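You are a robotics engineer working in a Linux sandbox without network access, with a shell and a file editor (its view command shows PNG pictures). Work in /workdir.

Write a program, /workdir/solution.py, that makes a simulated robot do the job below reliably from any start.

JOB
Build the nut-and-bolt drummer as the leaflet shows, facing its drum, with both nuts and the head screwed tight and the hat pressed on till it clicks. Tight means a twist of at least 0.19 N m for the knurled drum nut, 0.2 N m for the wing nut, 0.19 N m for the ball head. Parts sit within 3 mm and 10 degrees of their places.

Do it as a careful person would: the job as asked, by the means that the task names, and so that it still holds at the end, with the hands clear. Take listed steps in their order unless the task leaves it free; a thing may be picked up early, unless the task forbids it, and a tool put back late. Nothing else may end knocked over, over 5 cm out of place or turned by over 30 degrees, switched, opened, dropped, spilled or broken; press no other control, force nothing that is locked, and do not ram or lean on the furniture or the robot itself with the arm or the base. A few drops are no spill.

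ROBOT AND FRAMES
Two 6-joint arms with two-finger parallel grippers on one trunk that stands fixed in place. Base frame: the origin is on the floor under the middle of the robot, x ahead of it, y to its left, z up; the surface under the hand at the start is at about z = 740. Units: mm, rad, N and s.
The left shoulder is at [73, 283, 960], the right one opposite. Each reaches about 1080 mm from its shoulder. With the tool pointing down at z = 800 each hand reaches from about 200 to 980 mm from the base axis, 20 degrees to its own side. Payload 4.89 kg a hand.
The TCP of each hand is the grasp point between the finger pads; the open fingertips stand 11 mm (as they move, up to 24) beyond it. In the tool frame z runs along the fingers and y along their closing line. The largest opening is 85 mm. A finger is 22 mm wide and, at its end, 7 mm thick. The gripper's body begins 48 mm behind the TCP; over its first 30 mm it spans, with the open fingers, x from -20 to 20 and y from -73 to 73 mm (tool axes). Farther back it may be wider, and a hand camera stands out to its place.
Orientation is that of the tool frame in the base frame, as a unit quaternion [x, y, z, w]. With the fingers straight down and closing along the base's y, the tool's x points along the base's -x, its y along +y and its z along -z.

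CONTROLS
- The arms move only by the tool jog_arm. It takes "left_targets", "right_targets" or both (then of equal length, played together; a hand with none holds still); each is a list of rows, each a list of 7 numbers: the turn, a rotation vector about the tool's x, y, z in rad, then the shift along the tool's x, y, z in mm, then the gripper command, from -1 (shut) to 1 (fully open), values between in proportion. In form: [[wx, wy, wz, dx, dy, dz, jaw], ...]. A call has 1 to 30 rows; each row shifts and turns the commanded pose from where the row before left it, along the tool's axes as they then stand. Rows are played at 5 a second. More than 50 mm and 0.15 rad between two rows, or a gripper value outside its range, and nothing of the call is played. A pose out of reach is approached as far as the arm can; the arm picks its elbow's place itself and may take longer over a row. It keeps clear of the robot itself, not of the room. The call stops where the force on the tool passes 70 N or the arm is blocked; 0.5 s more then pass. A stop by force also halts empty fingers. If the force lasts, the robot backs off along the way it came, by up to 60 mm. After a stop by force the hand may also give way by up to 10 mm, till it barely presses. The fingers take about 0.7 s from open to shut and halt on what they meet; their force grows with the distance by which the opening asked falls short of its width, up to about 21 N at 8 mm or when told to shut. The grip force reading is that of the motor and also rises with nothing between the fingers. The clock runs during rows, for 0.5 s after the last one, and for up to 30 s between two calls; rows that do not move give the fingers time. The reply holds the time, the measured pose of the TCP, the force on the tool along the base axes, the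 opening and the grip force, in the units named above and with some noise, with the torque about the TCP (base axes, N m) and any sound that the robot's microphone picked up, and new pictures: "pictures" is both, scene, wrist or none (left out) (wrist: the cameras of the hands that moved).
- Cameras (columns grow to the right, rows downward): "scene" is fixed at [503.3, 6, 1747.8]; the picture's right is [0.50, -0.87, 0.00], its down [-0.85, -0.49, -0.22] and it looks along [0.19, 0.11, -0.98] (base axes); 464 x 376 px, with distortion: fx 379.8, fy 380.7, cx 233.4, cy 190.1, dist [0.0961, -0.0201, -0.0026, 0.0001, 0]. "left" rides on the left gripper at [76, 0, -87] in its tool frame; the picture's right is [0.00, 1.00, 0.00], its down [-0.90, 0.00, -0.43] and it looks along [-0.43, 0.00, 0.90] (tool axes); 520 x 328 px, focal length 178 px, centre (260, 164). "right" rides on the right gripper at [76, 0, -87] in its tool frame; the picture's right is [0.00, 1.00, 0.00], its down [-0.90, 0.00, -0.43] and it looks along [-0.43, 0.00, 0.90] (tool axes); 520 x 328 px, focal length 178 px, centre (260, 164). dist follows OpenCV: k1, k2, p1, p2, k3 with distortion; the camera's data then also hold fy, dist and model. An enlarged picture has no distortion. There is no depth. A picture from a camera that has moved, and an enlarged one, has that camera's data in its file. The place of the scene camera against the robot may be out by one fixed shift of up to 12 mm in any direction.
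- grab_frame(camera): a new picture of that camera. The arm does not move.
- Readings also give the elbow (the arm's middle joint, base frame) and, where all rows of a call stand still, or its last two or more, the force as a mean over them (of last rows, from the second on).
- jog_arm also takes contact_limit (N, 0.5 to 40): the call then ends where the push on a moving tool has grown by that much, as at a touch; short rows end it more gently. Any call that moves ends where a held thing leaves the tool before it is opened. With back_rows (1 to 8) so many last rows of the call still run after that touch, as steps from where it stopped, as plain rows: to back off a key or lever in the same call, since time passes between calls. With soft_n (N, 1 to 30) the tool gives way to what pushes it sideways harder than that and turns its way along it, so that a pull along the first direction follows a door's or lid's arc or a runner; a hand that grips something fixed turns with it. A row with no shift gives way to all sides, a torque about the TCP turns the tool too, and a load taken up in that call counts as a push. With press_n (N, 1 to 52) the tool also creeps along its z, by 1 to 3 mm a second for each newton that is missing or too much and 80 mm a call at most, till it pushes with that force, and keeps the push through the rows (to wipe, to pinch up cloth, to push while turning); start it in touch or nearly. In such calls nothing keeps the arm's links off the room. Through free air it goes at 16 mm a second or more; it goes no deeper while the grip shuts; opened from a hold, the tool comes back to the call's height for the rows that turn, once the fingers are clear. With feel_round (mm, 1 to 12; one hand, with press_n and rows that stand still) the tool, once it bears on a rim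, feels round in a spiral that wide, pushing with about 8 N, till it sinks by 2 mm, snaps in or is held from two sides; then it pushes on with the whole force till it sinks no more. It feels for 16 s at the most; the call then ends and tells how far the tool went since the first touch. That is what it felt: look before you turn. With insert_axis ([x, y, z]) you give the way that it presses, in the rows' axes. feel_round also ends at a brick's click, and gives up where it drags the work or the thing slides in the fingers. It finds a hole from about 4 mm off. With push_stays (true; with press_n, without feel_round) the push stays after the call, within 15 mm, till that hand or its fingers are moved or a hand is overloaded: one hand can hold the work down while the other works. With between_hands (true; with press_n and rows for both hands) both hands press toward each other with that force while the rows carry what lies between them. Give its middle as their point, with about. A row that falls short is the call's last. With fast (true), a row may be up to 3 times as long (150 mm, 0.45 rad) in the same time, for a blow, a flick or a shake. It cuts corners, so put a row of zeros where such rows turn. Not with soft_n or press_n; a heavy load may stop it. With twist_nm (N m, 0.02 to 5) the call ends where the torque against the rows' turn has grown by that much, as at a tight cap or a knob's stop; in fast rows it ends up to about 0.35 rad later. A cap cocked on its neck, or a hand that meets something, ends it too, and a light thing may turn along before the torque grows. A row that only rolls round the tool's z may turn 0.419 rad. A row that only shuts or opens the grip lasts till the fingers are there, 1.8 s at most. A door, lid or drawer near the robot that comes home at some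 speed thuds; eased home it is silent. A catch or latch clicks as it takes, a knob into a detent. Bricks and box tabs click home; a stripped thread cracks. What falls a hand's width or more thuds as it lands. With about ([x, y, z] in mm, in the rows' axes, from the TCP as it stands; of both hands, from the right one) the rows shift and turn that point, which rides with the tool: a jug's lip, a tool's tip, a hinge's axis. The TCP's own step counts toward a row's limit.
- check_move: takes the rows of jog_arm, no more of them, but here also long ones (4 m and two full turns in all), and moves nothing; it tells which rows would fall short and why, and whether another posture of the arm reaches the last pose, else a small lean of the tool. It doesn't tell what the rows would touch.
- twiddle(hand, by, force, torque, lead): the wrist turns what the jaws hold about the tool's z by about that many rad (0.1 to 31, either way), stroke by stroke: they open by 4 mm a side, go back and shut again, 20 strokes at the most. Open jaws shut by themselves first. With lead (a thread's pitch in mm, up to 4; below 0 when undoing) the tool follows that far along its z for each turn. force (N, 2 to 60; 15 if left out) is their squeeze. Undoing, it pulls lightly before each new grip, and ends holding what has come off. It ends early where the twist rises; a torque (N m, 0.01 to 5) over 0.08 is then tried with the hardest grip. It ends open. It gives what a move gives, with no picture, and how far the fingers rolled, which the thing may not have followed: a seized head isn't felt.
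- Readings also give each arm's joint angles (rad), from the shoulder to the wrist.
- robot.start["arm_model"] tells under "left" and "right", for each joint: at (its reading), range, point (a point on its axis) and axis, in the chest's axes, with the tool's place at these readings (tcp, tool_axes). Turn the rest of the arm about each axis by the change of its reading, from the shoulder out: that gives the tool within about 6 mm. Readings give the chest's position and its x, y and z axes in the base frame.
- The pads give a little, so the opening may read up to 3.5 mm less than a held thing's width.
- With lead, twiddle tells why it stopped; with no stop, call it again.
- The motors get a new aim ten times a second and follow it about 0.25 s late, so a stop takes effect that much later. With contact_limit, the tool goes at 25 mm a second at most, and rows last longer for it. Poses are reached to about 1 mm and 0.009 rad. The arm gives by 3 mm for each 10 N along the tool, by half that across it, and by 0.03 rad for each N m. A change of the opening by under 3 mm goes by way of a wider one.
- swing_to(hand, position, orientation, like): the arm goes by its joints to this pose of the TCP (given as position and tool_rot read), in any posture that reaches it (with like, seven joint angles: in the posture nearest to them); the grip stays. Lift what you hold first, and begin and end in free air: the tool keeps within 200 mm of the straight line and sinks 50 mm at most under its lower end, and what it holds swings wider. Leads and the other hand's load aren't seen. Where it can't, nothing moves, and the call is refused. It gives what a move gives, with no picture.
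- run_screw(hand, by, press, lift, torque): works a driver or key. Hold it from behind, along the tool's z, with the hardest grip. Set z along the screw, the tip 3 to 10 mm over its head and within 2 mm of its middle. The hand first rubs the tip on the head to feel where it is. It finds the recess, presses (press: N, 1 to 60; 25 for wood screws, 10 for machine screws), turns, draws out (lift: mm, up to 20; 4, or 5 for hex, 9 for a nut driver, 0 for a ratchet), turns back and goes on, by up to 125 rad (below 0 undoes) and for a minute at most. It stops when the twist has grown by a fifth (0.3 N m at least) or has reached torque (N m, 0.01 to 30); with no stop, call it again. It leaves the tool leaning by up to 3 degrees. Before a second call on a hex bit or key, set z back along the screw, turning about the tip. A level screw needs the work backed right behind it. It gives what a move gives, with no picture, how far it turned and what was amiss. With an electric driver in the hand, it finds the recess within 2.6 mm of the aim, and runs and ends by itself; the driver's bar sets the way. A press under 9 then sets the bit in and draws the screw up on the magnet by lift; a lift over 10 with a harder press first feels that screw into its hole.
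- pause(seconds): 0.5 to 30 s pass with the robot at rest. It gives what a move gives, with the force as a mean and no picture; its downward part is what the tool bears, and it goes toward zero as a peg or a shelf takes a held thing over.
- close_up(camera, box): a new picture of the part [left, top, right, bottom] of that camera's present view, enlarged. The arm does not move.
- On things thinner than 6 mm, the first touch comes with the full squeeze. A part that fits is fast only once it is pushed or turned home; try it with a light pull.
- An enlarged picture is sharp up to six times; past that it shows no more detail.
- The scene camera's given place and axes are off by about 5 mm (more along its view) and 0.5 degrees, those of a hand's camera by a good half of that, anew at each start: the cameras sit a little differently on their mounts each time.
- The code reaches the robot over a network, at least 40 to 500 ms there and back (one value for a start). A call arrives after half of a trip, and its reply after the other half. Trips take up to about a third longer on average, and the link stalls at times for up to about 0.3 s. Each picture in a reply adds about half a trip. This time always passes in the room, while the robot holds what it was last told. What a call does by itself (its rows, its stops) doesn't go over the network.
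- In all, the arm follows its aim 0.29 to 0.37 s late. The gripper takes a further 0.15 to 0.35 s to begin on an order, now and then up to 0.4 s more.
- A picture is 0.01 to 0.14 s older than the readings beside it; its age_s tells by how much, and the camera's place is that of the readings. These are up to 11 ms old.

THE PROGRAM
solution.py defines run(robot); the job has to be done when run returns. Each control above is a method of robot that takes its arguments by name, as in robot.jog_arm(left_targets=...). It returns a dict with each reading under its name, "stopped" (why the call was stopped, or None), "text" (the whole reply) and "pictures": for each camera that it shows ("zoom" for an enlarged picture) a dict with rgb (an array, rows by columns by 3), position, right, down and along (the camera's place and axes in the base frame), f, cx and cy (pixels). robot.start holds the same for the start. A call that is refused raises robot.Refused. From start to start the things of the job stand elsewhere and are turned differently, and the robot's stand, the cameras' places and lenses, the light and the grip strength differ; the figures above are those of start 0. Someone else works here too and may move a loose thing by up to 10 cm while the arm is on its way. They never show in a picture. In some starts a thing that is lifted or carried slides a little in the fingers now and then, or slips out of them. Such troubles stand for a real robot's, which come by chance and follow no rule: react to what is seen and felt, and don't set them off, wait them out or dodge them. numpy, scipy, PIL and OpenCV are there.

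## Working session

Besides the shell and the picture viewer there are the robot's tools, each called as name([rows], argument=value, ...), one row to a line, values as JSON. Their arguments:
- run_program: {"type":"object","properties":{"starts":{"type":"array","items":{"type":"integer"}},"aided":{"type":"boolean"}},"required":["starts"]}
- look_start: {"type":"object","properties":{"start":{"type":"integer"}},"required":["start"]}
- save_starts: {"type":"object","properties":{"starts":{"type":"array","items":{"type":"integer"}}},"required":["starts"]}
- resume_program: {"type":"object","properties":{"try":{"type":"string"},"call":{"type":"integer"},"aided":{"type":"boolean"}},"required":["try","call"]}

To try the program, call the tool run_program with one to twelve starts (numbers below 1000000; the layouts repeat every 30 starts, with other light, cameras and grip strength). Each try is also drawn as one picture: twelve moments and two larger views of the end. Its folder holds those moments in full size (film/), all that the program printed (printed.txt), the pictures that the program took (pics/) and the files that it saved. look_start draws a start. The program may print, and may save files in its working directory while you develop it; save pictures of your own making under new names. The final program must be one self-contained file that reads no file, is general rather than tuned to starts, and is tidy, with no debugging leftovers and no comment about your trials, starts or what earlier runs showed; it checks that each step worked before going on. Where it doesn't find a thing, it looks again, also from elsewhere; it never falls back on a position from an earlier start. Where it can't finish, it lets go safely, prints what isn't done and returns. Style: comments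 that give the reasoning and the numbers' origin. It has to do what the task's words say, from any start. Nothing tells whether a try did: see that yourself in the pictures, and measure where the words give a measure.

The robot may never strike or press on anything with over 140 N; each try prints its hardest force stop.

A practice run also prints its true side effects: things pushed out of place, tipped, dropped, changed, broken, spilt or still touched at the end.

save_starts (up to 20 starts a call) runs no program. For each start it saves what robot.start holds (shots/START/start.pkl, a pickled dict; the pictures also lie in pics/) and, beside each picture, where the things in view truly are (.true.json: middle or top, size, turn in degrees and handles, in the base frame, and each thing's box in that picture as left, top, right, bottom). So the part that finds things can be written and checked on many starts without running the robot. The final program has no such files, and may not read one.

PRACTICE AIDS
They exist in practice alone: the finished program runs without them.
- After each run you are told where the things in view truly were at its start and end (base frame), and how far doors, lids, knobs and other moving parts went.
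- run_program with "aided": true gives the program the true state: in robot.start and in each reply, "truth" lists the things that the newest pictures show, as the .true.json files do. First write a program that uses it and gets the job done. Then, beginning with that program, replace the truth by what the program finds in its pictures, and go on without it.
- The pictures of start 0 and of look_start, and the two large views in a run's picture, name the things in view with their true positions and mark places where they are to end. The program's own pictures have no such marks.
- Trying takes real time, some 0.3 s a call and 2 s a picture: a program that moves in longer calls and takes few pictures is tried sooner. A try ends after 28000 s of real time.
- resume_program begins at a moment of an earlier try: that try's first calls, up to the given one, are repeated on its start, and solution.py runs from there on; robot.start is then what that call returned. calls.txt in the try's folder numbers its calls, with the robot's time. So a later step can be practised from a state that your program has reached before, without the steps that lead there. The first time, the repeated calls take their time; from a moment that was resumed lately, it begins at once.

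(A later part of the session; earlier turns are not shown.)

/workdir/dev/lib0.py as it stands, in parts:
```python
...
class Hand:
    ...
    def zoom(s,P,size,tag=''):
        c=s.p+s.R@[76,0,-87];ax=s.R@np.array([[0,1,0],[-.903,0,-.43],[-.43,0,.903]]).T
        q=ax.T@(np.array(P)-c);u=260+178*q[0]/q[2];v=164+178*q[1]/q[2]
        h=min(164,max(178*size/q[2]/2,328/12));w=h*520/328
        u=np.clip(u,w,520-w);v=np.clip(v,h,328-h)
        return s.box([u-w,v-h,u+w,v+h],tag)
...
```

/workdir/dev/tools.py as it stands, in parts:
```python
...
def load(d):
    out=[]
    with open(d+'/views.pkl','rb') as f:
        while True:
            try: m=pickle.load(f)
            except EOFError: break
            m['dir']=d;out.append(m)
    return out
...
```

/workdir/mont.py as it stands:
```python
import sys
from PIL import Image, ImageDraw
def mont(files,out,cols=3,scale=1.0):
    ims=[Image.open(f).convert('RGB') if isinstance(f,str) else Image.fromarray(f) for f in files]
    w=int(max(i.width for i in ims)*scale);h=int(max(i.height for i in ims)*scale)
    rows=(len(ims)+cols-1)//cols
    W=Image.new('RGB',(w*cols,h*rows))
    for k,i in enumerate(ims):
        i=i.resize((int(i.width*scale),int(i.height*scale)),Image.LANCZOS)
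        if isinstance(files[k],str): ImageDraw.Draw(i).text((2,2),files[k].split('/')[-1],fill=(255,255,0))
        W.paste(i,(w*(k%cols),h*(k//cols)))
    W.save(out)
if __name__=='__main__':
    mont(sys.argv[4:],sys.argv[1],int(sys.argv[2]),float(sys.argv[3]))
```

```bash
cd /workdir && cat dev/tools.py dev/truth.py dev/rec.py dev/collect.py dev/m_parts.py dev/m_base.py dev/m_cal.py
```

```text
import os;os.environ["OPENBLAS_NUM_THREADS"]="1"
import sys,glob,pickle,json,time
sys.path.insert(0,'/workdir');sys.path.insert(0,'/workdir/dev')
from mont import mont
from truth import truth,matc
for _f in sorted(glob.glob('/workdir/src/*.py')): exec(compile(open(_f).read(),_f,'exec'))
np.set_printoptions(precision=2,suppress=True,linewidth=170)
def draw(view,items,up=2,crop=None):
    im=cv2.resize(view.rgb.astype(np.uint8),None,fx=up,fy=up,interpolation=cv2.INTER_CUBIC)
    allp=[]
    for shape,T in items:
        px=view.outline(shape,T)[1];allp.append(px)
        for p in (px+.5)*up: 
            cv2.circle(im,(int(p[0]),int(p[1])),1,(255,0,255),-1)
    if crop:
        allp=np.vstack(allp)
        c=(allp.min(0)+allp.max(0))/2*up if len(allp) else view.size/2*up
        im=cv2.getRectSubPix(im,(crop,crop),(float(int(c[0]))+.5,float(int(c[1]))+.5))
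    return im
def vec6(x): return shift(x[3:])@turn(np.array(x[:3])*.01)
def bundle(make,par,obs,poses,cams=None,reaches=(3,2,2,1,1,.7,.7,.5),fixed=(),verbose=True,pw=.05):
    """obs: (view, pose key, cam key or None). par dict. poses dict key->T, cams dict key->T (optimised)."""
    cams=cams or {}
    names=[k for k in par if k not in fixed]
    for reach in reaches:
        shape=make(**par); pert=[]
        for k in names:
            for e in (1e-3,-1e-3):
                s=make(**{**par,k:par[k]+e})
                if len(s.creases)==len(shape.creases) and len(s.rings)==len(shape.rings): break
            pert.append((s,e))
        pk=[k for k in poses if k not in fixed];ck=list(cams);n=len(names)+6*len(pk)+6*len(ck)
        A=np.eye(n)*pw;b=np.zeros(n);ss=[0,0]
        for v,p,c in obs:
            if c is not None: v.camera=v.given@cams[c]
            T=poses[p];eye=apply(inverse(T),v.eye)
            rows=shape.all_edges(eye);P=apply(T,rows[:,:3]);ok=~shape.hides(rows[:,:3],eye)&v.shows(P)
            if ok.sum()<3: continue
            P=P[ok];px,nr,sc,seen=v.trace(P,rows[ok,3:6]@T[:3,:3].T,rows[ok,6])
            r=max(reach,2.5*sc.mean())
            way,tr=v.nearest_edges(px,nr,r/sc.mean());way=way*sc
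            ac=np.c_[nr,-dot(nr,px-v.centre)/v.f]@v.camera[:3,:3].T
            w=seen*tr/(1+(way/(.3*r))**2)*np.minimum(1,(.25/sc)**2)
            J=np.zeros((len(P),n))
            for i,(s,e) in enumerate(pert):
                r2=s.all_edges(eye)
                if len(r2)==len(rows): J[:,i]=dot(ac,apply(T,r2[ok,:3])-P)/e
            if p in pk:
                i=len(names)+6*pk.index(p);J[:,i:i+3]=np.cross(P-T[:3,3],ac)@T[:3,:3]*.01;J[:,i+3:i+6]=ac@T[:3,:3]
            if c is not None:
                i=len(names)+6*len(pk)+6*ck.index(c);C=v.camera;J[:,i:i+3]=-np.cross(P-C[:3,3],ac)@C[:3,:3]*.01;J[:,i+3:i+6]=-ac@C[:3,:3]
            A+=J.T@(J*w[:,None]);b+=J.T@(w*way);ss[0]+=(w*way**2).sum();ss[1]+=w.sum()
        x=np.linalg.solve(A,b)
        for i,k in enumerate(names): par[k]+=float(np.clip(x[i],-1.5,1.5))
        for j,k in enumerate(pk): i=len(names)+6*j;poses[k]=poses[k]@vec6(x[i:i+6])
        for j,k in enumerate(ck): i=len(names)+6*len(pk)+6*j;cams[k]=cams[k]@vec6(x[i:i+6])
    if verbose:
        print('rms %.3f w %.0f'%((ss[0]/ss[1])**.5,ss[1]),{k:round(v,2) for k,v in par.items()})
        for k in pk: print(' pose',k,poses[k][:3,3],'tilt %.1f yaw %.1f'%(angle(poses[k][:3,2],Z)/DEG,np.arctan2(poses[k][1,0],poses[k][0,0])/DEG))
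        for k in ck: print(' cam',k,cams[k][:3,3],rotvec_of(cams[k])/DEG)
    return par
def tri(views,pix):
    A=np.zeros((3,3));b=np.zeros(3)
    for v,p in zip(views,pix):
        d=unit(v.camera[:3,:3]@np.r_[(np.array(p)-v.centre)/v.f,1]);M=np.eye(3)-np.outer(d,d);A+=M;b+=M@v.eye
    return np.linalg.solve(A,b)
from PIL import Image
def load(d):
    out=[]
    with open(d+'/views.pkl','rb') as f:
        while True:
            try: m=pickle.load(f)
            except EOFError: break
            m['dir']=d;out.append(m)
    return out
def mkview(m,corr=None):
    p=json.load(open(m['dir']+'/pics/'+m['file'][:-3]+'json'));p['rgb']=np.array(Image.open(m['dir']+'/pics/'+m['file']).convert('RGB'))
    v=View(p,m['correction'] if corr is None else corr,[(Fingers(m['opening']),m['pose'])]);v.m=m
    return v
import json,numpy as np
def truth(i):
    d={}
    for c in ('scene','left','right'):
        for t in json.load(open(f'/workdir/shots/{i%30}/pics/000_{c}.true.json'))['things']:
            d[t['name']]=t
    return d
def matc(d): return np.array(d['cymbal tube']['centre'][:2])+[-10,150]

# ---- dev recorder ----
import os, pickle, time, traceback
cv2.setNumThreads(1)
_LOG=open('log.txt','w'); _T0=time.time()
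np.set_printoptions(precision=2,suppress=True,linewidth=200)
def log(*a): print('%5.0f'%(time.time()-_T0),*a,file=_LOG,flush=True)
TAG=['']
_look=Arm.look
def _rec(self,points=None,blockers=()):
    v=_look(self,points,blockers)
    f=sorted((x for x in os.listdir('pics') if x.endswith('.png')),key=lambda x:int(x.split('_')[0]))[-1]
    v.file=f
    with open('views.pkl','ab') as o: pickle.dump(dict(file=f,tag=TAG[0],side=self.side,pose=self.pose,opening=self.opening,correction=self.correction),o)
    return v
Arm.look=_rec
class Spy:
    def __init__(s,robot): s._r=robot;s.start=robot.start;s.Refused=robot.Refused;s.n=0
    def __getattr__(s,name):
        f=getattr(s._r,name)
        def call(**k):
            s.n+=1;r=f(**k)
            if name in('close_up','grab_frame'): return r
            side=k.get('hand') or ('left' if 'left_targets' in k else 'right')
            o={a:b for a,b in k.items() if 'targets' not in a and a!='hand'}
            extra=r['text'].split('chest axes')[-1].split('\n',1)[1:] if 'chest axes' in r['text'] else [r['text']]
            g=lambda x:r.get(side+'_'+x)
            with open('calls.log','a') as F: print(s.n,'t',r.get('time'),name,side[0],len(k.get(side+'_targets',[])),o or '','p',g('position'),'o',g('opening'),g('finger_force'),'F',g('wrist_force'),'M',g('wrist_torque'),'q',g('joint angles'),' '.join(extra).replace('\n',' | '),file=F)
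            return r
        return call
def corners(c,h): return np.array(c)+lattice(*[(-x,x) for x in h])
def run(robot):
    T={t['name']:t for t in robot.start['truth']}
    M=np.array(T['cymbal tube']['centre'])+[-10,150,-35]
    import json
    for c in ('scene','left','right'):
        for i in range(20):
            if os.getcwd().endswith('start%d'%i) or int(os.getcwd().split('start')[-1])%30==i:
                for t in json.load(open(f'/workdir/shots/{i}/pics/000_{c}.true.json'))['things']: T.setdefault(t['name'],t)
    L,R=Arm(robot,'left'),Arm(robot,'right')
    g=lattice(np.arange(0,230.),np.arange(-260,260.))
    rel=Relief.level(800).raised(M+np.c_[g[:,0]+150,g[:,1],np.minimum(270,g[:,0]*1.45)]).raised(M+lattice(np.arange(-50,-40),np.arange(-65,65),[106])).raised(M+lattice(np.arange(-120,100),np.arange(380,600),[100]))
    park={L:shift([430,480,1060])@DOWN,R:shift([430,-480,1060])@DOWN}
    R.travel(park[R],rel)
    TAG[0]='over';L.travel(shift([600,30,1150])@turn(-Y*.15)@DOWN,rel);L.look()
    r=robot.grab_frame(camera='left');pickle.dump((T,r.get('truth')),open('truth.pkl','wb'))
    B=M+[-45,0,0]
    names=['copper drum','long stool nut','leg piece','body spring','arm piece','knurled drum nut','wing nut','ball head','hat','cymbal','drum skin','cymbal tube']
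    def see(a,*k,**kw):
        P=a.viewpoint(*k,rel,**kw)
        if P is None: log('no viewpoint',a.side,k);return False
        try: a.travel(P,rel)
        except Trouble as e: log(e,a.joints,a.kinematics.solve(P)[0]);return False
        return True
    for a,sg in((L,1),(R,-1)):
        for i,(az,tilt,dist,yaw) in enumerate([(180,15,260,0),(0,0,190,100),(90,38,200,40),(0,0,170,0),(270,38,200,-40),(0,0,190,-100),(180,40,210,0)]):
            if not see(a,B+[0,0,70],heading(az*DEG,tilt*DEG),dist,yaw=yaw*DEG): continue
            TAG[0]='cal%d'%i
            if i==0: a.look(corners(B+[0,0,30],(55,100,30)))
            for y,z in((55,96),(-12,44),(-60,77)): a.look(corners(B+[0,y,z],(5,5,10)))
        for y in ((330,0) if sg>0 else (-330,)):
            if not see(a,M+[-15,y*.8,0],unit([-10,y*.2,380]),385): continue
            TAG[0]='tile%d'%y
            for x in(-180,-15,150):
                for dy in(-110,110): a.look(corners(M+[x,y*.8+dy,0],(88,120,0)))
        todo=[n for n in names if (T[n]['centre'][1]>0)==(sg>0)]
        todo.sort(key=lambda n:T[n]['centre'][1])
        while todo:
            grp=[n for n in todo if np.linalg.norm(np.subtract(T[n]['centre'],T[todo[0]]['centre']))<190]
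            todo=[n for n in todo if n not in grp]
            c=np.mean([T[n]['centre'] for n in grp],0)
            for az,tilt in((245,36),(180,3),(115,36)):
                if not see(a,c,heading(az*DEG,tilt*DEG),290): continue
                for n in grp:
                    TAG[0]=n;r=max(T[n]['size'])/2+12;a.look(np.array(T[n]['centre'])+r*sphere_points(30))
        a.travel(park[a],rel)
        log('done',a.side)
from tools import *
D={s:pickle.load(open(f'/workdir/runs/006_start{s}/pics.pkl','rb')) for s in (1,17)}
cams=pickle.load(open('/workdir/dev/cams.pkl','rb'))
def S(): return Shape(1.,.7)
def leg(af,h,sq,r,hy,hz,kx,ky,kz,ax,ay,az,fx,fy,fz,ea,eb,ec):
    s=S().prism(regular(6,af),0,h).prism(regular(4,sq),0,h,bore=True)
    for g in(1,-1): s.wire([(8,g*hy,hz),(kx,g*ky,kz),(ax,g*ay,az)],r).ball((fx,g*fy,fz),(ea,eb,ec))
    return s
def arm(af,h,sq,r,rb,rs,**k):
    s=S().prism(regular(6,af),0,h).prism(regular(4,sq),0,h,bore=True)
    for g,n in((1,'l'),(-1,'r')):
        P=lambda t:np.array([k[n+t+c] for c in 'xyz'])
        s.wire([(k[n+'sx'],g*10,k[n+'sz']),P('e'),P('h')],r).ball(P('h'),rb).wire([P('h'),P('t')],rs).ball(P('t'),rs)
    return s
def head(R,zc,zt,rp,h,rt,ch):
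    return S().ball((0,0,zc),R,0,zt).circle(zt*Z,(R*R-(zt-zc)**2)**.5).circle(0*Z,(R*R-zc*zc)**.5).lathe([(rp,zt),(rp,h-ch),(rt,h)])
def hat(R,t,af,h1,r1,r2,h2,r3,h3,r4,h):
    return S().lathe([(R,0),(R,t)]).prism(regular(6,af),t,h1).lathe([(r1,h1),(r2,h2),(r3,h3),(r4,h)])
def knurl(R,rb,hb,h,d): return S().lathe([(rb,0),(rb,hb),(R,hb),(R,h)]).drill(d,0,h)
def spring(R,r,h,n):
    t=np.linspace(0,1,109)
    return S().wire(np.c_[R*np.cos(2*np.pi*n*(t-1)),R*np.sin(2*np.pi*n*(t-1)),r+(h-2*r)*t],r)
def stool(af,h,d): return S().prism(regular(6,af),0,h).drill(d,0,h)
def wing(r,h,d,t,z0,x1,z1,x2,z2,x3,z3,z4):
    s=S().lathe([(r,0),(r,h)]).drill(d,0,h)
    for g in(1,-1): s.prism([(g*6,z0),(g*x1,z1),(g*x2,z2),(g*x3,z3),(g*6,z4)],-t/2,t/2,turn(X*np.pi/2))
    return s
M={'leg piece':(leg,dict(af=22,h=12,sq=9,r=3,hy=7,hz=6,kx=29,ky=15,kz=6,ax=31,ay=17.5,az=-22,fx=35,fy=18,fz=-23,ea=7.5,eb=4.5,ec=3.2),['az']),
'arm piece':(arm,dict(af=22,h=12,sq=9,r=2.7,rb=3.7,rs=1.4,lsx=4,lsz=8,lex=16,ley=25,lez=0,lhx=35,lhy=18,lhz=-7,ltx=56,lty=16,ltz=-26,rsx=4,rsz=8,rex=16,rey=-25,rez=-2,rhx=30,rhy=-20,rhz=-12,rtx=53,rty=-17,rtz=-30),[]),
'ball head':(head,dict(R=13.5,zc=11.5,zt=22.5,rp=3,h=31.5,rt=2,ch=1.5),[]),
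'hat':(hat,dict(R=16,t=2,af=19,h1=9,r1=9.5,r2=8,h2=11.5,r3=5,h3=13.3,r4=.5,h=14),['h2','h3','r4']),
'knurled drum nut':(knurl,dict(R=12.2,rb=7,hb=4,h=14,d=6.6),['rb']),
'body spring':(spring,dict(R=8.3,r=1.7,h=38,n=9),[]),
'long stool nut':(stool,dict(af=24,h=28,d=12.5),[]),
'wing nut':(wing,dict(r=6.5,h=9,d=6.6,t=3,z0=1,x1=13,z1=6,x2=16.5,z2=15,x3=13,z3=18,z4=9),[])}
out=[]
for name,(mk,par,fx) in M.items():
    if len(sys.argv)>1 and name.split()[0] not in sys.argv: continue
    print(name);sh=mk(**par);poses={};obs=[]
    for s in D:
        t=truth(s)[name];vs=[View(p,cams[s]) for p in D[s] if p['tag']==name]
        if not vs or t['tilt']==90: continue
        best=None
        for dy in ([0] if 'spring' not in name else range(0,360,45)):
            T=shift(t['centre'])@turn(Z*(t['yaw']+dy)*DEG)@turn(-Y*t['tilt']*DEG)@shift(-sh.middle)
            T=fit(sh,T,vs);w=sum(v.misfit(sh,T,.6)[3].sum() for v in vs)
            if best is None or w>best[0]: best=(w,T)
        poses[s]=best[1];obs+=[(v,s,None) for v in vs]
    bundle(mk,par,obs,poses,reaches=(2,2,1.5,1.5,1,1,1,.7,.7,.5,.5) if 'piece' in name else (1,1,1,.7,.7,.5,.5),fixed=fx,pw=.5)
    sh=mk(**par);print('  size',np.ptp(sh.skin,axis=0),[ (apply(poses[s],sh.middle),truth(s)[name]['centre'],truth(s)[name]['yaw']) for s in poses])
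    out+=[draw(o[0],[(sh,poses[o[1]])],up=2 if 'piece' in name else 3,crop=620 if 'piece' in name else 460) for o in obs[:3]]
mont([cv2.resize(o,(310,310),interpolation=cv2.INTER_AREA) if len(sys.argv)==1 else o for o in out],'/tmp/a.png',6 if len(sys.argv)==1 else 3,1)
from tools import *
D={s:pickle.load(open(f'/workdir/runs/006_start{s}/pics.pkl','rb')) for s in (1,17)}
def make(hx,hy,th,xf,xd,xc,sq,hs,hf,hd,hc,r,rt,ch):
    s=Shape(2.0,1.0).prism(rectangle(-hx,hx,-hy,hy),0,th)
    s.creases[:,6]*=.2
    s.prism(regular(4,sq)+(xf,0),th,hs)
    for x,z0,h in((xf,hs,hf),(xd,th,hd),(xc,th,hc)):
        s.spacing=1.;s.lathe([(r,z0),(r,h-ch),(rt,h)],(x,0))
    return s
par=dict(hx=80,hy=36,th=6,xf=-55,xd=12,xc=60,sq=8,hs=96,hf=106,hd=54,hc=87,r=3,rt=2,ch=1.6)
poses={1:shift([645,80,751])@turn(-Z*np.pi/2),17:shift([595,130,751])@turn(-Z*np.pi/2)}
cams=pickle.load(open('/workdir/dev/cams.pkl','rb'))
for k in cams: cams[k][2,3]=-2
obs=[(View(p),s,s) for s in D for p in D[s] if p['tag'] in('base','post')]
bundle(make,par,[o for o in obs if o[0].f<800],poses,cams,reaches=(4,4,3,3,2,2,1,1),fixed=list(par)+[1,17])
obs=[(View(p),s,s) for s in D for p in D[s] if p['tag'] not in('wide','fingers')]
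bundle(make,par,obs,poses,cams,reaches=(2,1.5,1,1,.7,.7,.5,.5,.5,.5))
pickle.dump(cams,open('/workdir/dev/cams.pkl','wb'))
for k in (.995,1.005/.995):
    for o in obs: o[0].f*=k
    bundle(make,par,obs,poses,cams,reaches=(1,1,.7,.7,.5,.5,.5,.5))
from tools import *
exec('def make'+open('m_base.py').read().split('def make')[1].split('par=dict')[0])
par=dict(hx=79.6,hy=35.5,th=7.7,xf=-55,xd=12,xc=60,sq=7.9,hs=96.3,hf=106,hd=54,hc=87,r=2.92,rt=2,ch=1.7)
poses={};cams={};obs=[]
for d in sorted(glob.glob('/workdir/runs/007*')):
    s=int(d.split('start')[1]);M=load(d)
    for side in('left','right'):
        o=[(mkview(m),(s,side),(s,side)) for m in M if m['tag'].startswith('cal') and m['side']==side]
        if not o: continue
        obs+=o;cams[s,side]=np.eye(4);poses[s,side]=shift([*(matc(truth(s))+[-45,0]),751])@turn(-Z*np.pi/2)
bundle(make,par,obs,poses,cams,reaches=(6,6,5,5,4,4,3,3,2,2),fixed=list(par)+list(poses),verbose=False)
bundle(make,par,obs,poses,cams,reaches=(2,1.5,1,1,.7,.7),fixed=list(par),verbose=False)
bundle(make,par,obs,poses,cams,reaches=(.7,.5,.5,.4,.4),fixed=['hf','xf'])
pickle.dump(cams,open('cams7.pkl','wb'))
M=load('/workdir/runs/007_start6')
print([t for t in pickle.load(open('/workdir/runs/007_start6/truth.pkl','rb'))[1] if 'leaf' in t['name'] or 'basket' in t['name']])
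mont([mkview(m).rgb.astype(np.uint8) for m in M if m['tag'] in('over','tile0','tile330')][:12],'/tmp/a.png',4,.8)
```

```bash
cd /workdir && ls pics runs/007_start5 runs/007_start5/pics | head -60; cat shots/1/pics/000_scene.true.json | python3 -c "
import json,sys
d=json.load(sys.stdin)
for k,v in d.items():
    if k!='things': print(k,v)
for t in d['things']: print(t)
"; cat runs/007_start5/printed.txt | head; ls runs/002_start0/pics runs/003_start0/pics | head -80
```

```text
pics:

runs/007_start5:
calls.txt
film
film.png
log.txt
pics
printed.txt
solution.py
truth.pkl
views.pkl

runs/007_start5/pics:
000_left.json
000_left.png
000_right.json
000_right.png
000_scene.json
000_scene.png
003_left.json
003_left.png
005_left.json
005_left.png
007_zoom.json
007_zoom.png
008_zoom.json
008_zoom.png
009_zoom.json
009_zoom.png
011_zoom.json
011_zoom.png
013_zoom.json
013_zoom.png
015_zoom.json
015_zoom.png
016_zoom.json
016_zoom.png
018_zoom.json
018_zoom.png
020_zoom.json
020_zoom.png
021_zoom.json
021_zoom.png
023_zoom.json
023_zoom.png
024_zoom.json
024_zoom.png
026_zoom.json
026_zoom.png
028_zoom.json
028_zoom.png
029_zoom.json
029_zoom.png
030_zoom.json
030_zoom.png
033_zoom.json
033_zoom.png
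034_zoom.json
034_zoom.png
time_s 0.0
{'name': 'copper drum', 'centre': [534.0, 101.0, 758.0], 'size': [42.0, 42.0, 36.0], 'yaw': 36.0, 'tilt': 0, 'foot_top_z': [740.0, 776.0], 'box': [195, 250, 218, 279]}
{'name': 'drum skin', 'centre': [620.0, -155.0, 764.0], 'size': [44.0, 44.0, 3.0], 'yaw': -90.0, 'tilt': 0, 'foot_top_z': [763.0, 766.0], 'box': [335, 305, 361, 330]}
{'name': 'cymbal tube', 'centre': [700.0, -70.0, 786.0], 'size': [12.0, 12.0, 70.0], 'yaw': -90.0, 'tilt': 0, 'foot_top_z': [751.0, 821.0], 'box': [329, 239, 341, 266]}
{'name': 'cymbal', 'centre': [705.0, -155.0, 765.0], 'size': [48.0, 48.0, 5.0], 'yaw': -90.0, 'tilt': 0, 'foot_top_z': [763.0, 768.0], 'box': [361, 273, 388, 298]}
{'name': 'long stool nut', 'centre': [662.0, 360.0, 765.0], 'size': [24.0, 28.0, 28.0], 'yaw': 131.0, 'tilt': 0, 'foot_top_z': [751.0, 779.0], 'box': [156, 151, 169, 168]}
{'name': 'leg piece', 'centre': [740.0, -1.0, 759.0], 'size': [54.0, 45.0, 38.0], 'yaw': -60.0, 'tilt': 33, 'foot_top_z': [729.0, 790.0], 'box': [299, 216, 332, 241]}
{'name': 'body spring', 'centre': [582.0, 184.0, 770.0], 'size': [20.0, 20.0, 38.0], 'yaw': -31.0, 'tilt': 0, 'foot_top_z': [751.0, 789.0], 'box': [188, 213, 198, 231]}
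{'name': 'arm piece', 'centre': [793.0, 284.0, 756.0], 'size': [68.0, 57.0, 43.0], 'yaw': 69.0, 'tilt': 24, 'foot_top_z': [720.0, 792.0], 'box': [213, 138, 241, 159]}
{'name': 'knurled drum nut', 'centre': [532.0, 167.0, 747.0], 'size': [25.0, 24.0, 14.0], 'yaw': -106.0, 'tilt': 0, 'foot_top_z': [740.0, 754.0], 'box': [175, 242, 189, 255]}
{'name': 'wing nut', 'centre': [760.0, 211.0, 760.0], 'size': [33.0, 13.0, 18.0], 'yaw': 179.0, 'tilt': 0, 'foot_top_z': [751.0, 769.0], 'box': [237, 164, 248, 175]}
{'name': 'ball head', 'centre': [781.0, 140.0, 767.0], 'size': [27.0, 27.0, 32.0], 'yaw': -132.0, 'tilt': 0, 'foot_top_z': [751.0, 782.0], 'box': [267, 173, 280, 186]}
{'name': 'hat', 'centre': [806.0, 83.0, 758.0], 'size': [32.0, 32.0, 14.0], 'yaw': 45.0, 'tilt': 0, 'foot_top_z': [751.0, 765.0], 'box': [293, 184, 308, 196]}
{'name': 'red t-shirt', 'centre': [687.0, 547.0, 779.0], 'corners': [[574.0, 576.0, 746.0], [728.0, 461.0, 806.0], [780.0, 509.0, 790.0], [678.0, 670.0, 747.0]], 'top_z': 849.0, 'own_corners': [[713.0, 486.0, 745.0], [666.0, 537.0, 745.0], [699.0, 654.0, 745.0], [728.0, 571.0, 745.0]], 'lies_open': 0.17, 'neck': [706.0, 562.0, 823.0], 'box': [70, 78, 154, 146]}
{'name': 'folded blue t-shirt', 'centre': [670.0, -378.0, 771.0], 'size': [215.0, 244.0, 21.0], 'yaw': -89.0, 'tilt': 0, 'foot_top_z': [761.0, 781.0], 'box': [411, 300, 471, 385]}
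{'name': 'folded blue t-shirt', 'centre': [678.0, -373.0, 750.0], 'size': [215.0, 244.0, 21.0], 'yaw': -91.0, 'tilt': 0, 'foot_top_z': [738.0, 762.0], 'box': [404, 302, 465, 384]}
{'name': 'drummer base', 'centre': [645.0, 80.0, 804.0], 'size': [160.0, 72.0, 106.0], 'yaw': -90.0, 'tilt': 0, 'foot_top_z': [751.0, 857.0], 'box': [212, 188, 296, 271]}
runs/002_start0/pics:
000_left.json
000_left.png
000_right.json
000_right.png
000_scene.json
000_scene.png
001_zoom.json
001_zoom.png
002_zoom.json
002_zoom.png
003_zoom.json
003_zoom.png
004_zoom.json
004_zoom.png
005_zoom.json
005_zoom.png
006_zoom.json
006_zoom.png
007_zoom.json
007_zoom.png
008_zoom.json
008_zoom.png
009_zoom.json
009_zoom.png
010_zoom.json
010_zoom.png

runs/003_start0/pics:
000_left.json
000_left.png
000_right.json
000_right.png
000_scene.json
000_scene.png
002_left.json
002_left.png
003_zoom.json
003_zoom.png
008_zoom.json
008_zoom.png
013_zoom.json
013_zoom.png
017_zoom.json
017_zoom.png
022_zoom.json
022_zoom.png
027_zoom.json
027_zoom.png
032_zoom.json
032_zoom.png
037_zoom.json
037_zoom.png
043_zoom.json
043_zoom.png
048_zoom.json
048_zoom.png
053_zoom.json
053_zoom.png
058_zoom.json
058_zoom.png
061_right.json
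061_right.png
061_scene.json
061_scene.png
062_zoom.json
062_zoom.png
```

View /workdir/start0/pics/000_scene.png

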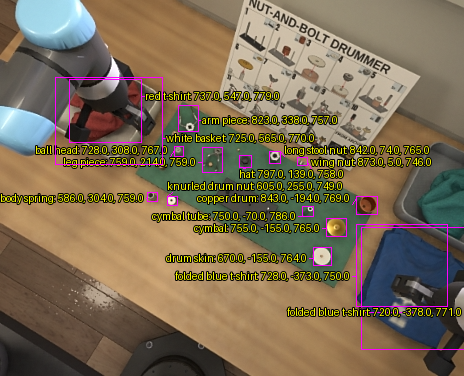

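```bash
cd /workdir && python3 -c "
from mont import mont
import glob
f=sorted(glob.glob('runs/003_start0/pics/*zoom.png'))
print(f)
mont(f[:12],'/tmp/a.png',3,1)
"
```

```text
['runs/003_start0/pics/003_zoom.png', 'runs/003_start0/pics/008_zoom.png', 'runs/003_start0/pics/013_zoom.png', 'runs/003_start0/pics/017_zoom.png', 'runs/003_start0/pics/022_zoom.png', 'runs/003_start0/pics/027_zoom.png', 'runs/003_start0/pics/032_zoom.png', 'runs/003_start0/pics/037_zoom.png', 'runs/003_start0/pics/043_zoom.png', 'runs/003_start0/pics/048_zoom.png', 'runs/003_start0/pics/053_zoom.png', 'runs/003_start0/pics/058_zoom.png', 'runs/003_start0/pics/062_zoom.png']
```

View /tmp/a.png

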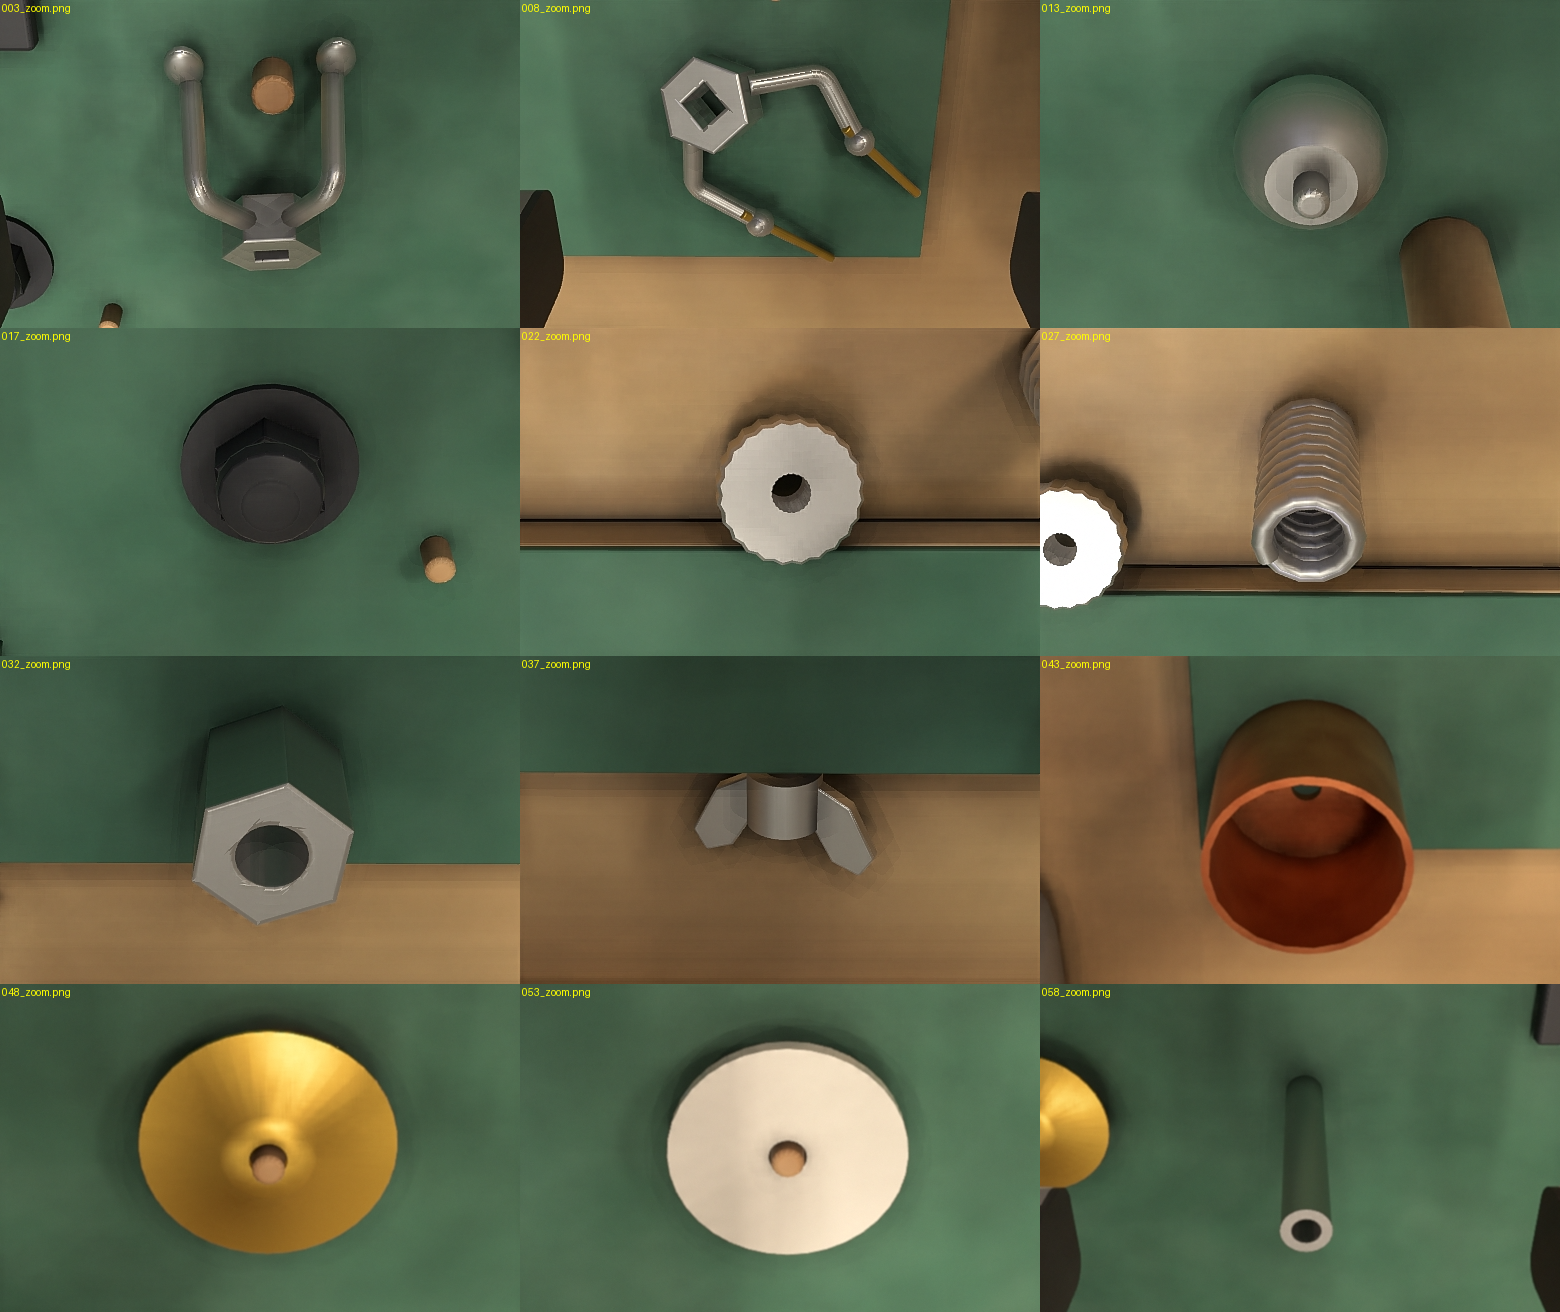

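```bash
cd /workdir && python3 -c "
from mont import mont
import glob
f=sorted(glob.glob('runs/002_start0/pics/*zoom.png'))
mont(f[:6],'/tmp/a.png',3,1)
"; cat runs/002_start0/solution.py | head -30; cat runs/007_start11/log.txt; tail -5 runs/007_start11/calls.txt; tail -12 runs/007_start11/printed.txt
```

```text
import numpy as np
from PIL import Image
def run(robot):
    print(robot.start['text'])
    print({k:v for k,v in robot.start.items() if k not in('pictures','text')})
    for i,b in enumerate([[215,0,425,150],[230,20,310,85],[290,35,370,100],[340,60,420,125],[215,60,295,125],[270,80,350,145],[320,100,400,165],[140,100,270,210],[260,140,390,280],[220,170,300,235]]):
        r=robot.close_up(camera='scene',box=b)
        print(r['text'], r['pictures']['zoom']['rgb'].shape)
74 61.5 s jog_arm
75 61.7 s close_up
76 63.6 s jog_arm
77 64.0 s close_up
78 66.9 s jog_arm
Traceback (most recent call last):
  File "solution.py", line 808, in run
    a.travel(park[a],rel)
    ~~~~~~~~^^^^^^^^^^^^^
  File "solution.py", line 674, in travel
    raise Trouble(f"the {self.side} hand didn't arrive ({stopped})")
<run_path>.Trouble: the left hand didn't arrive (None)
```

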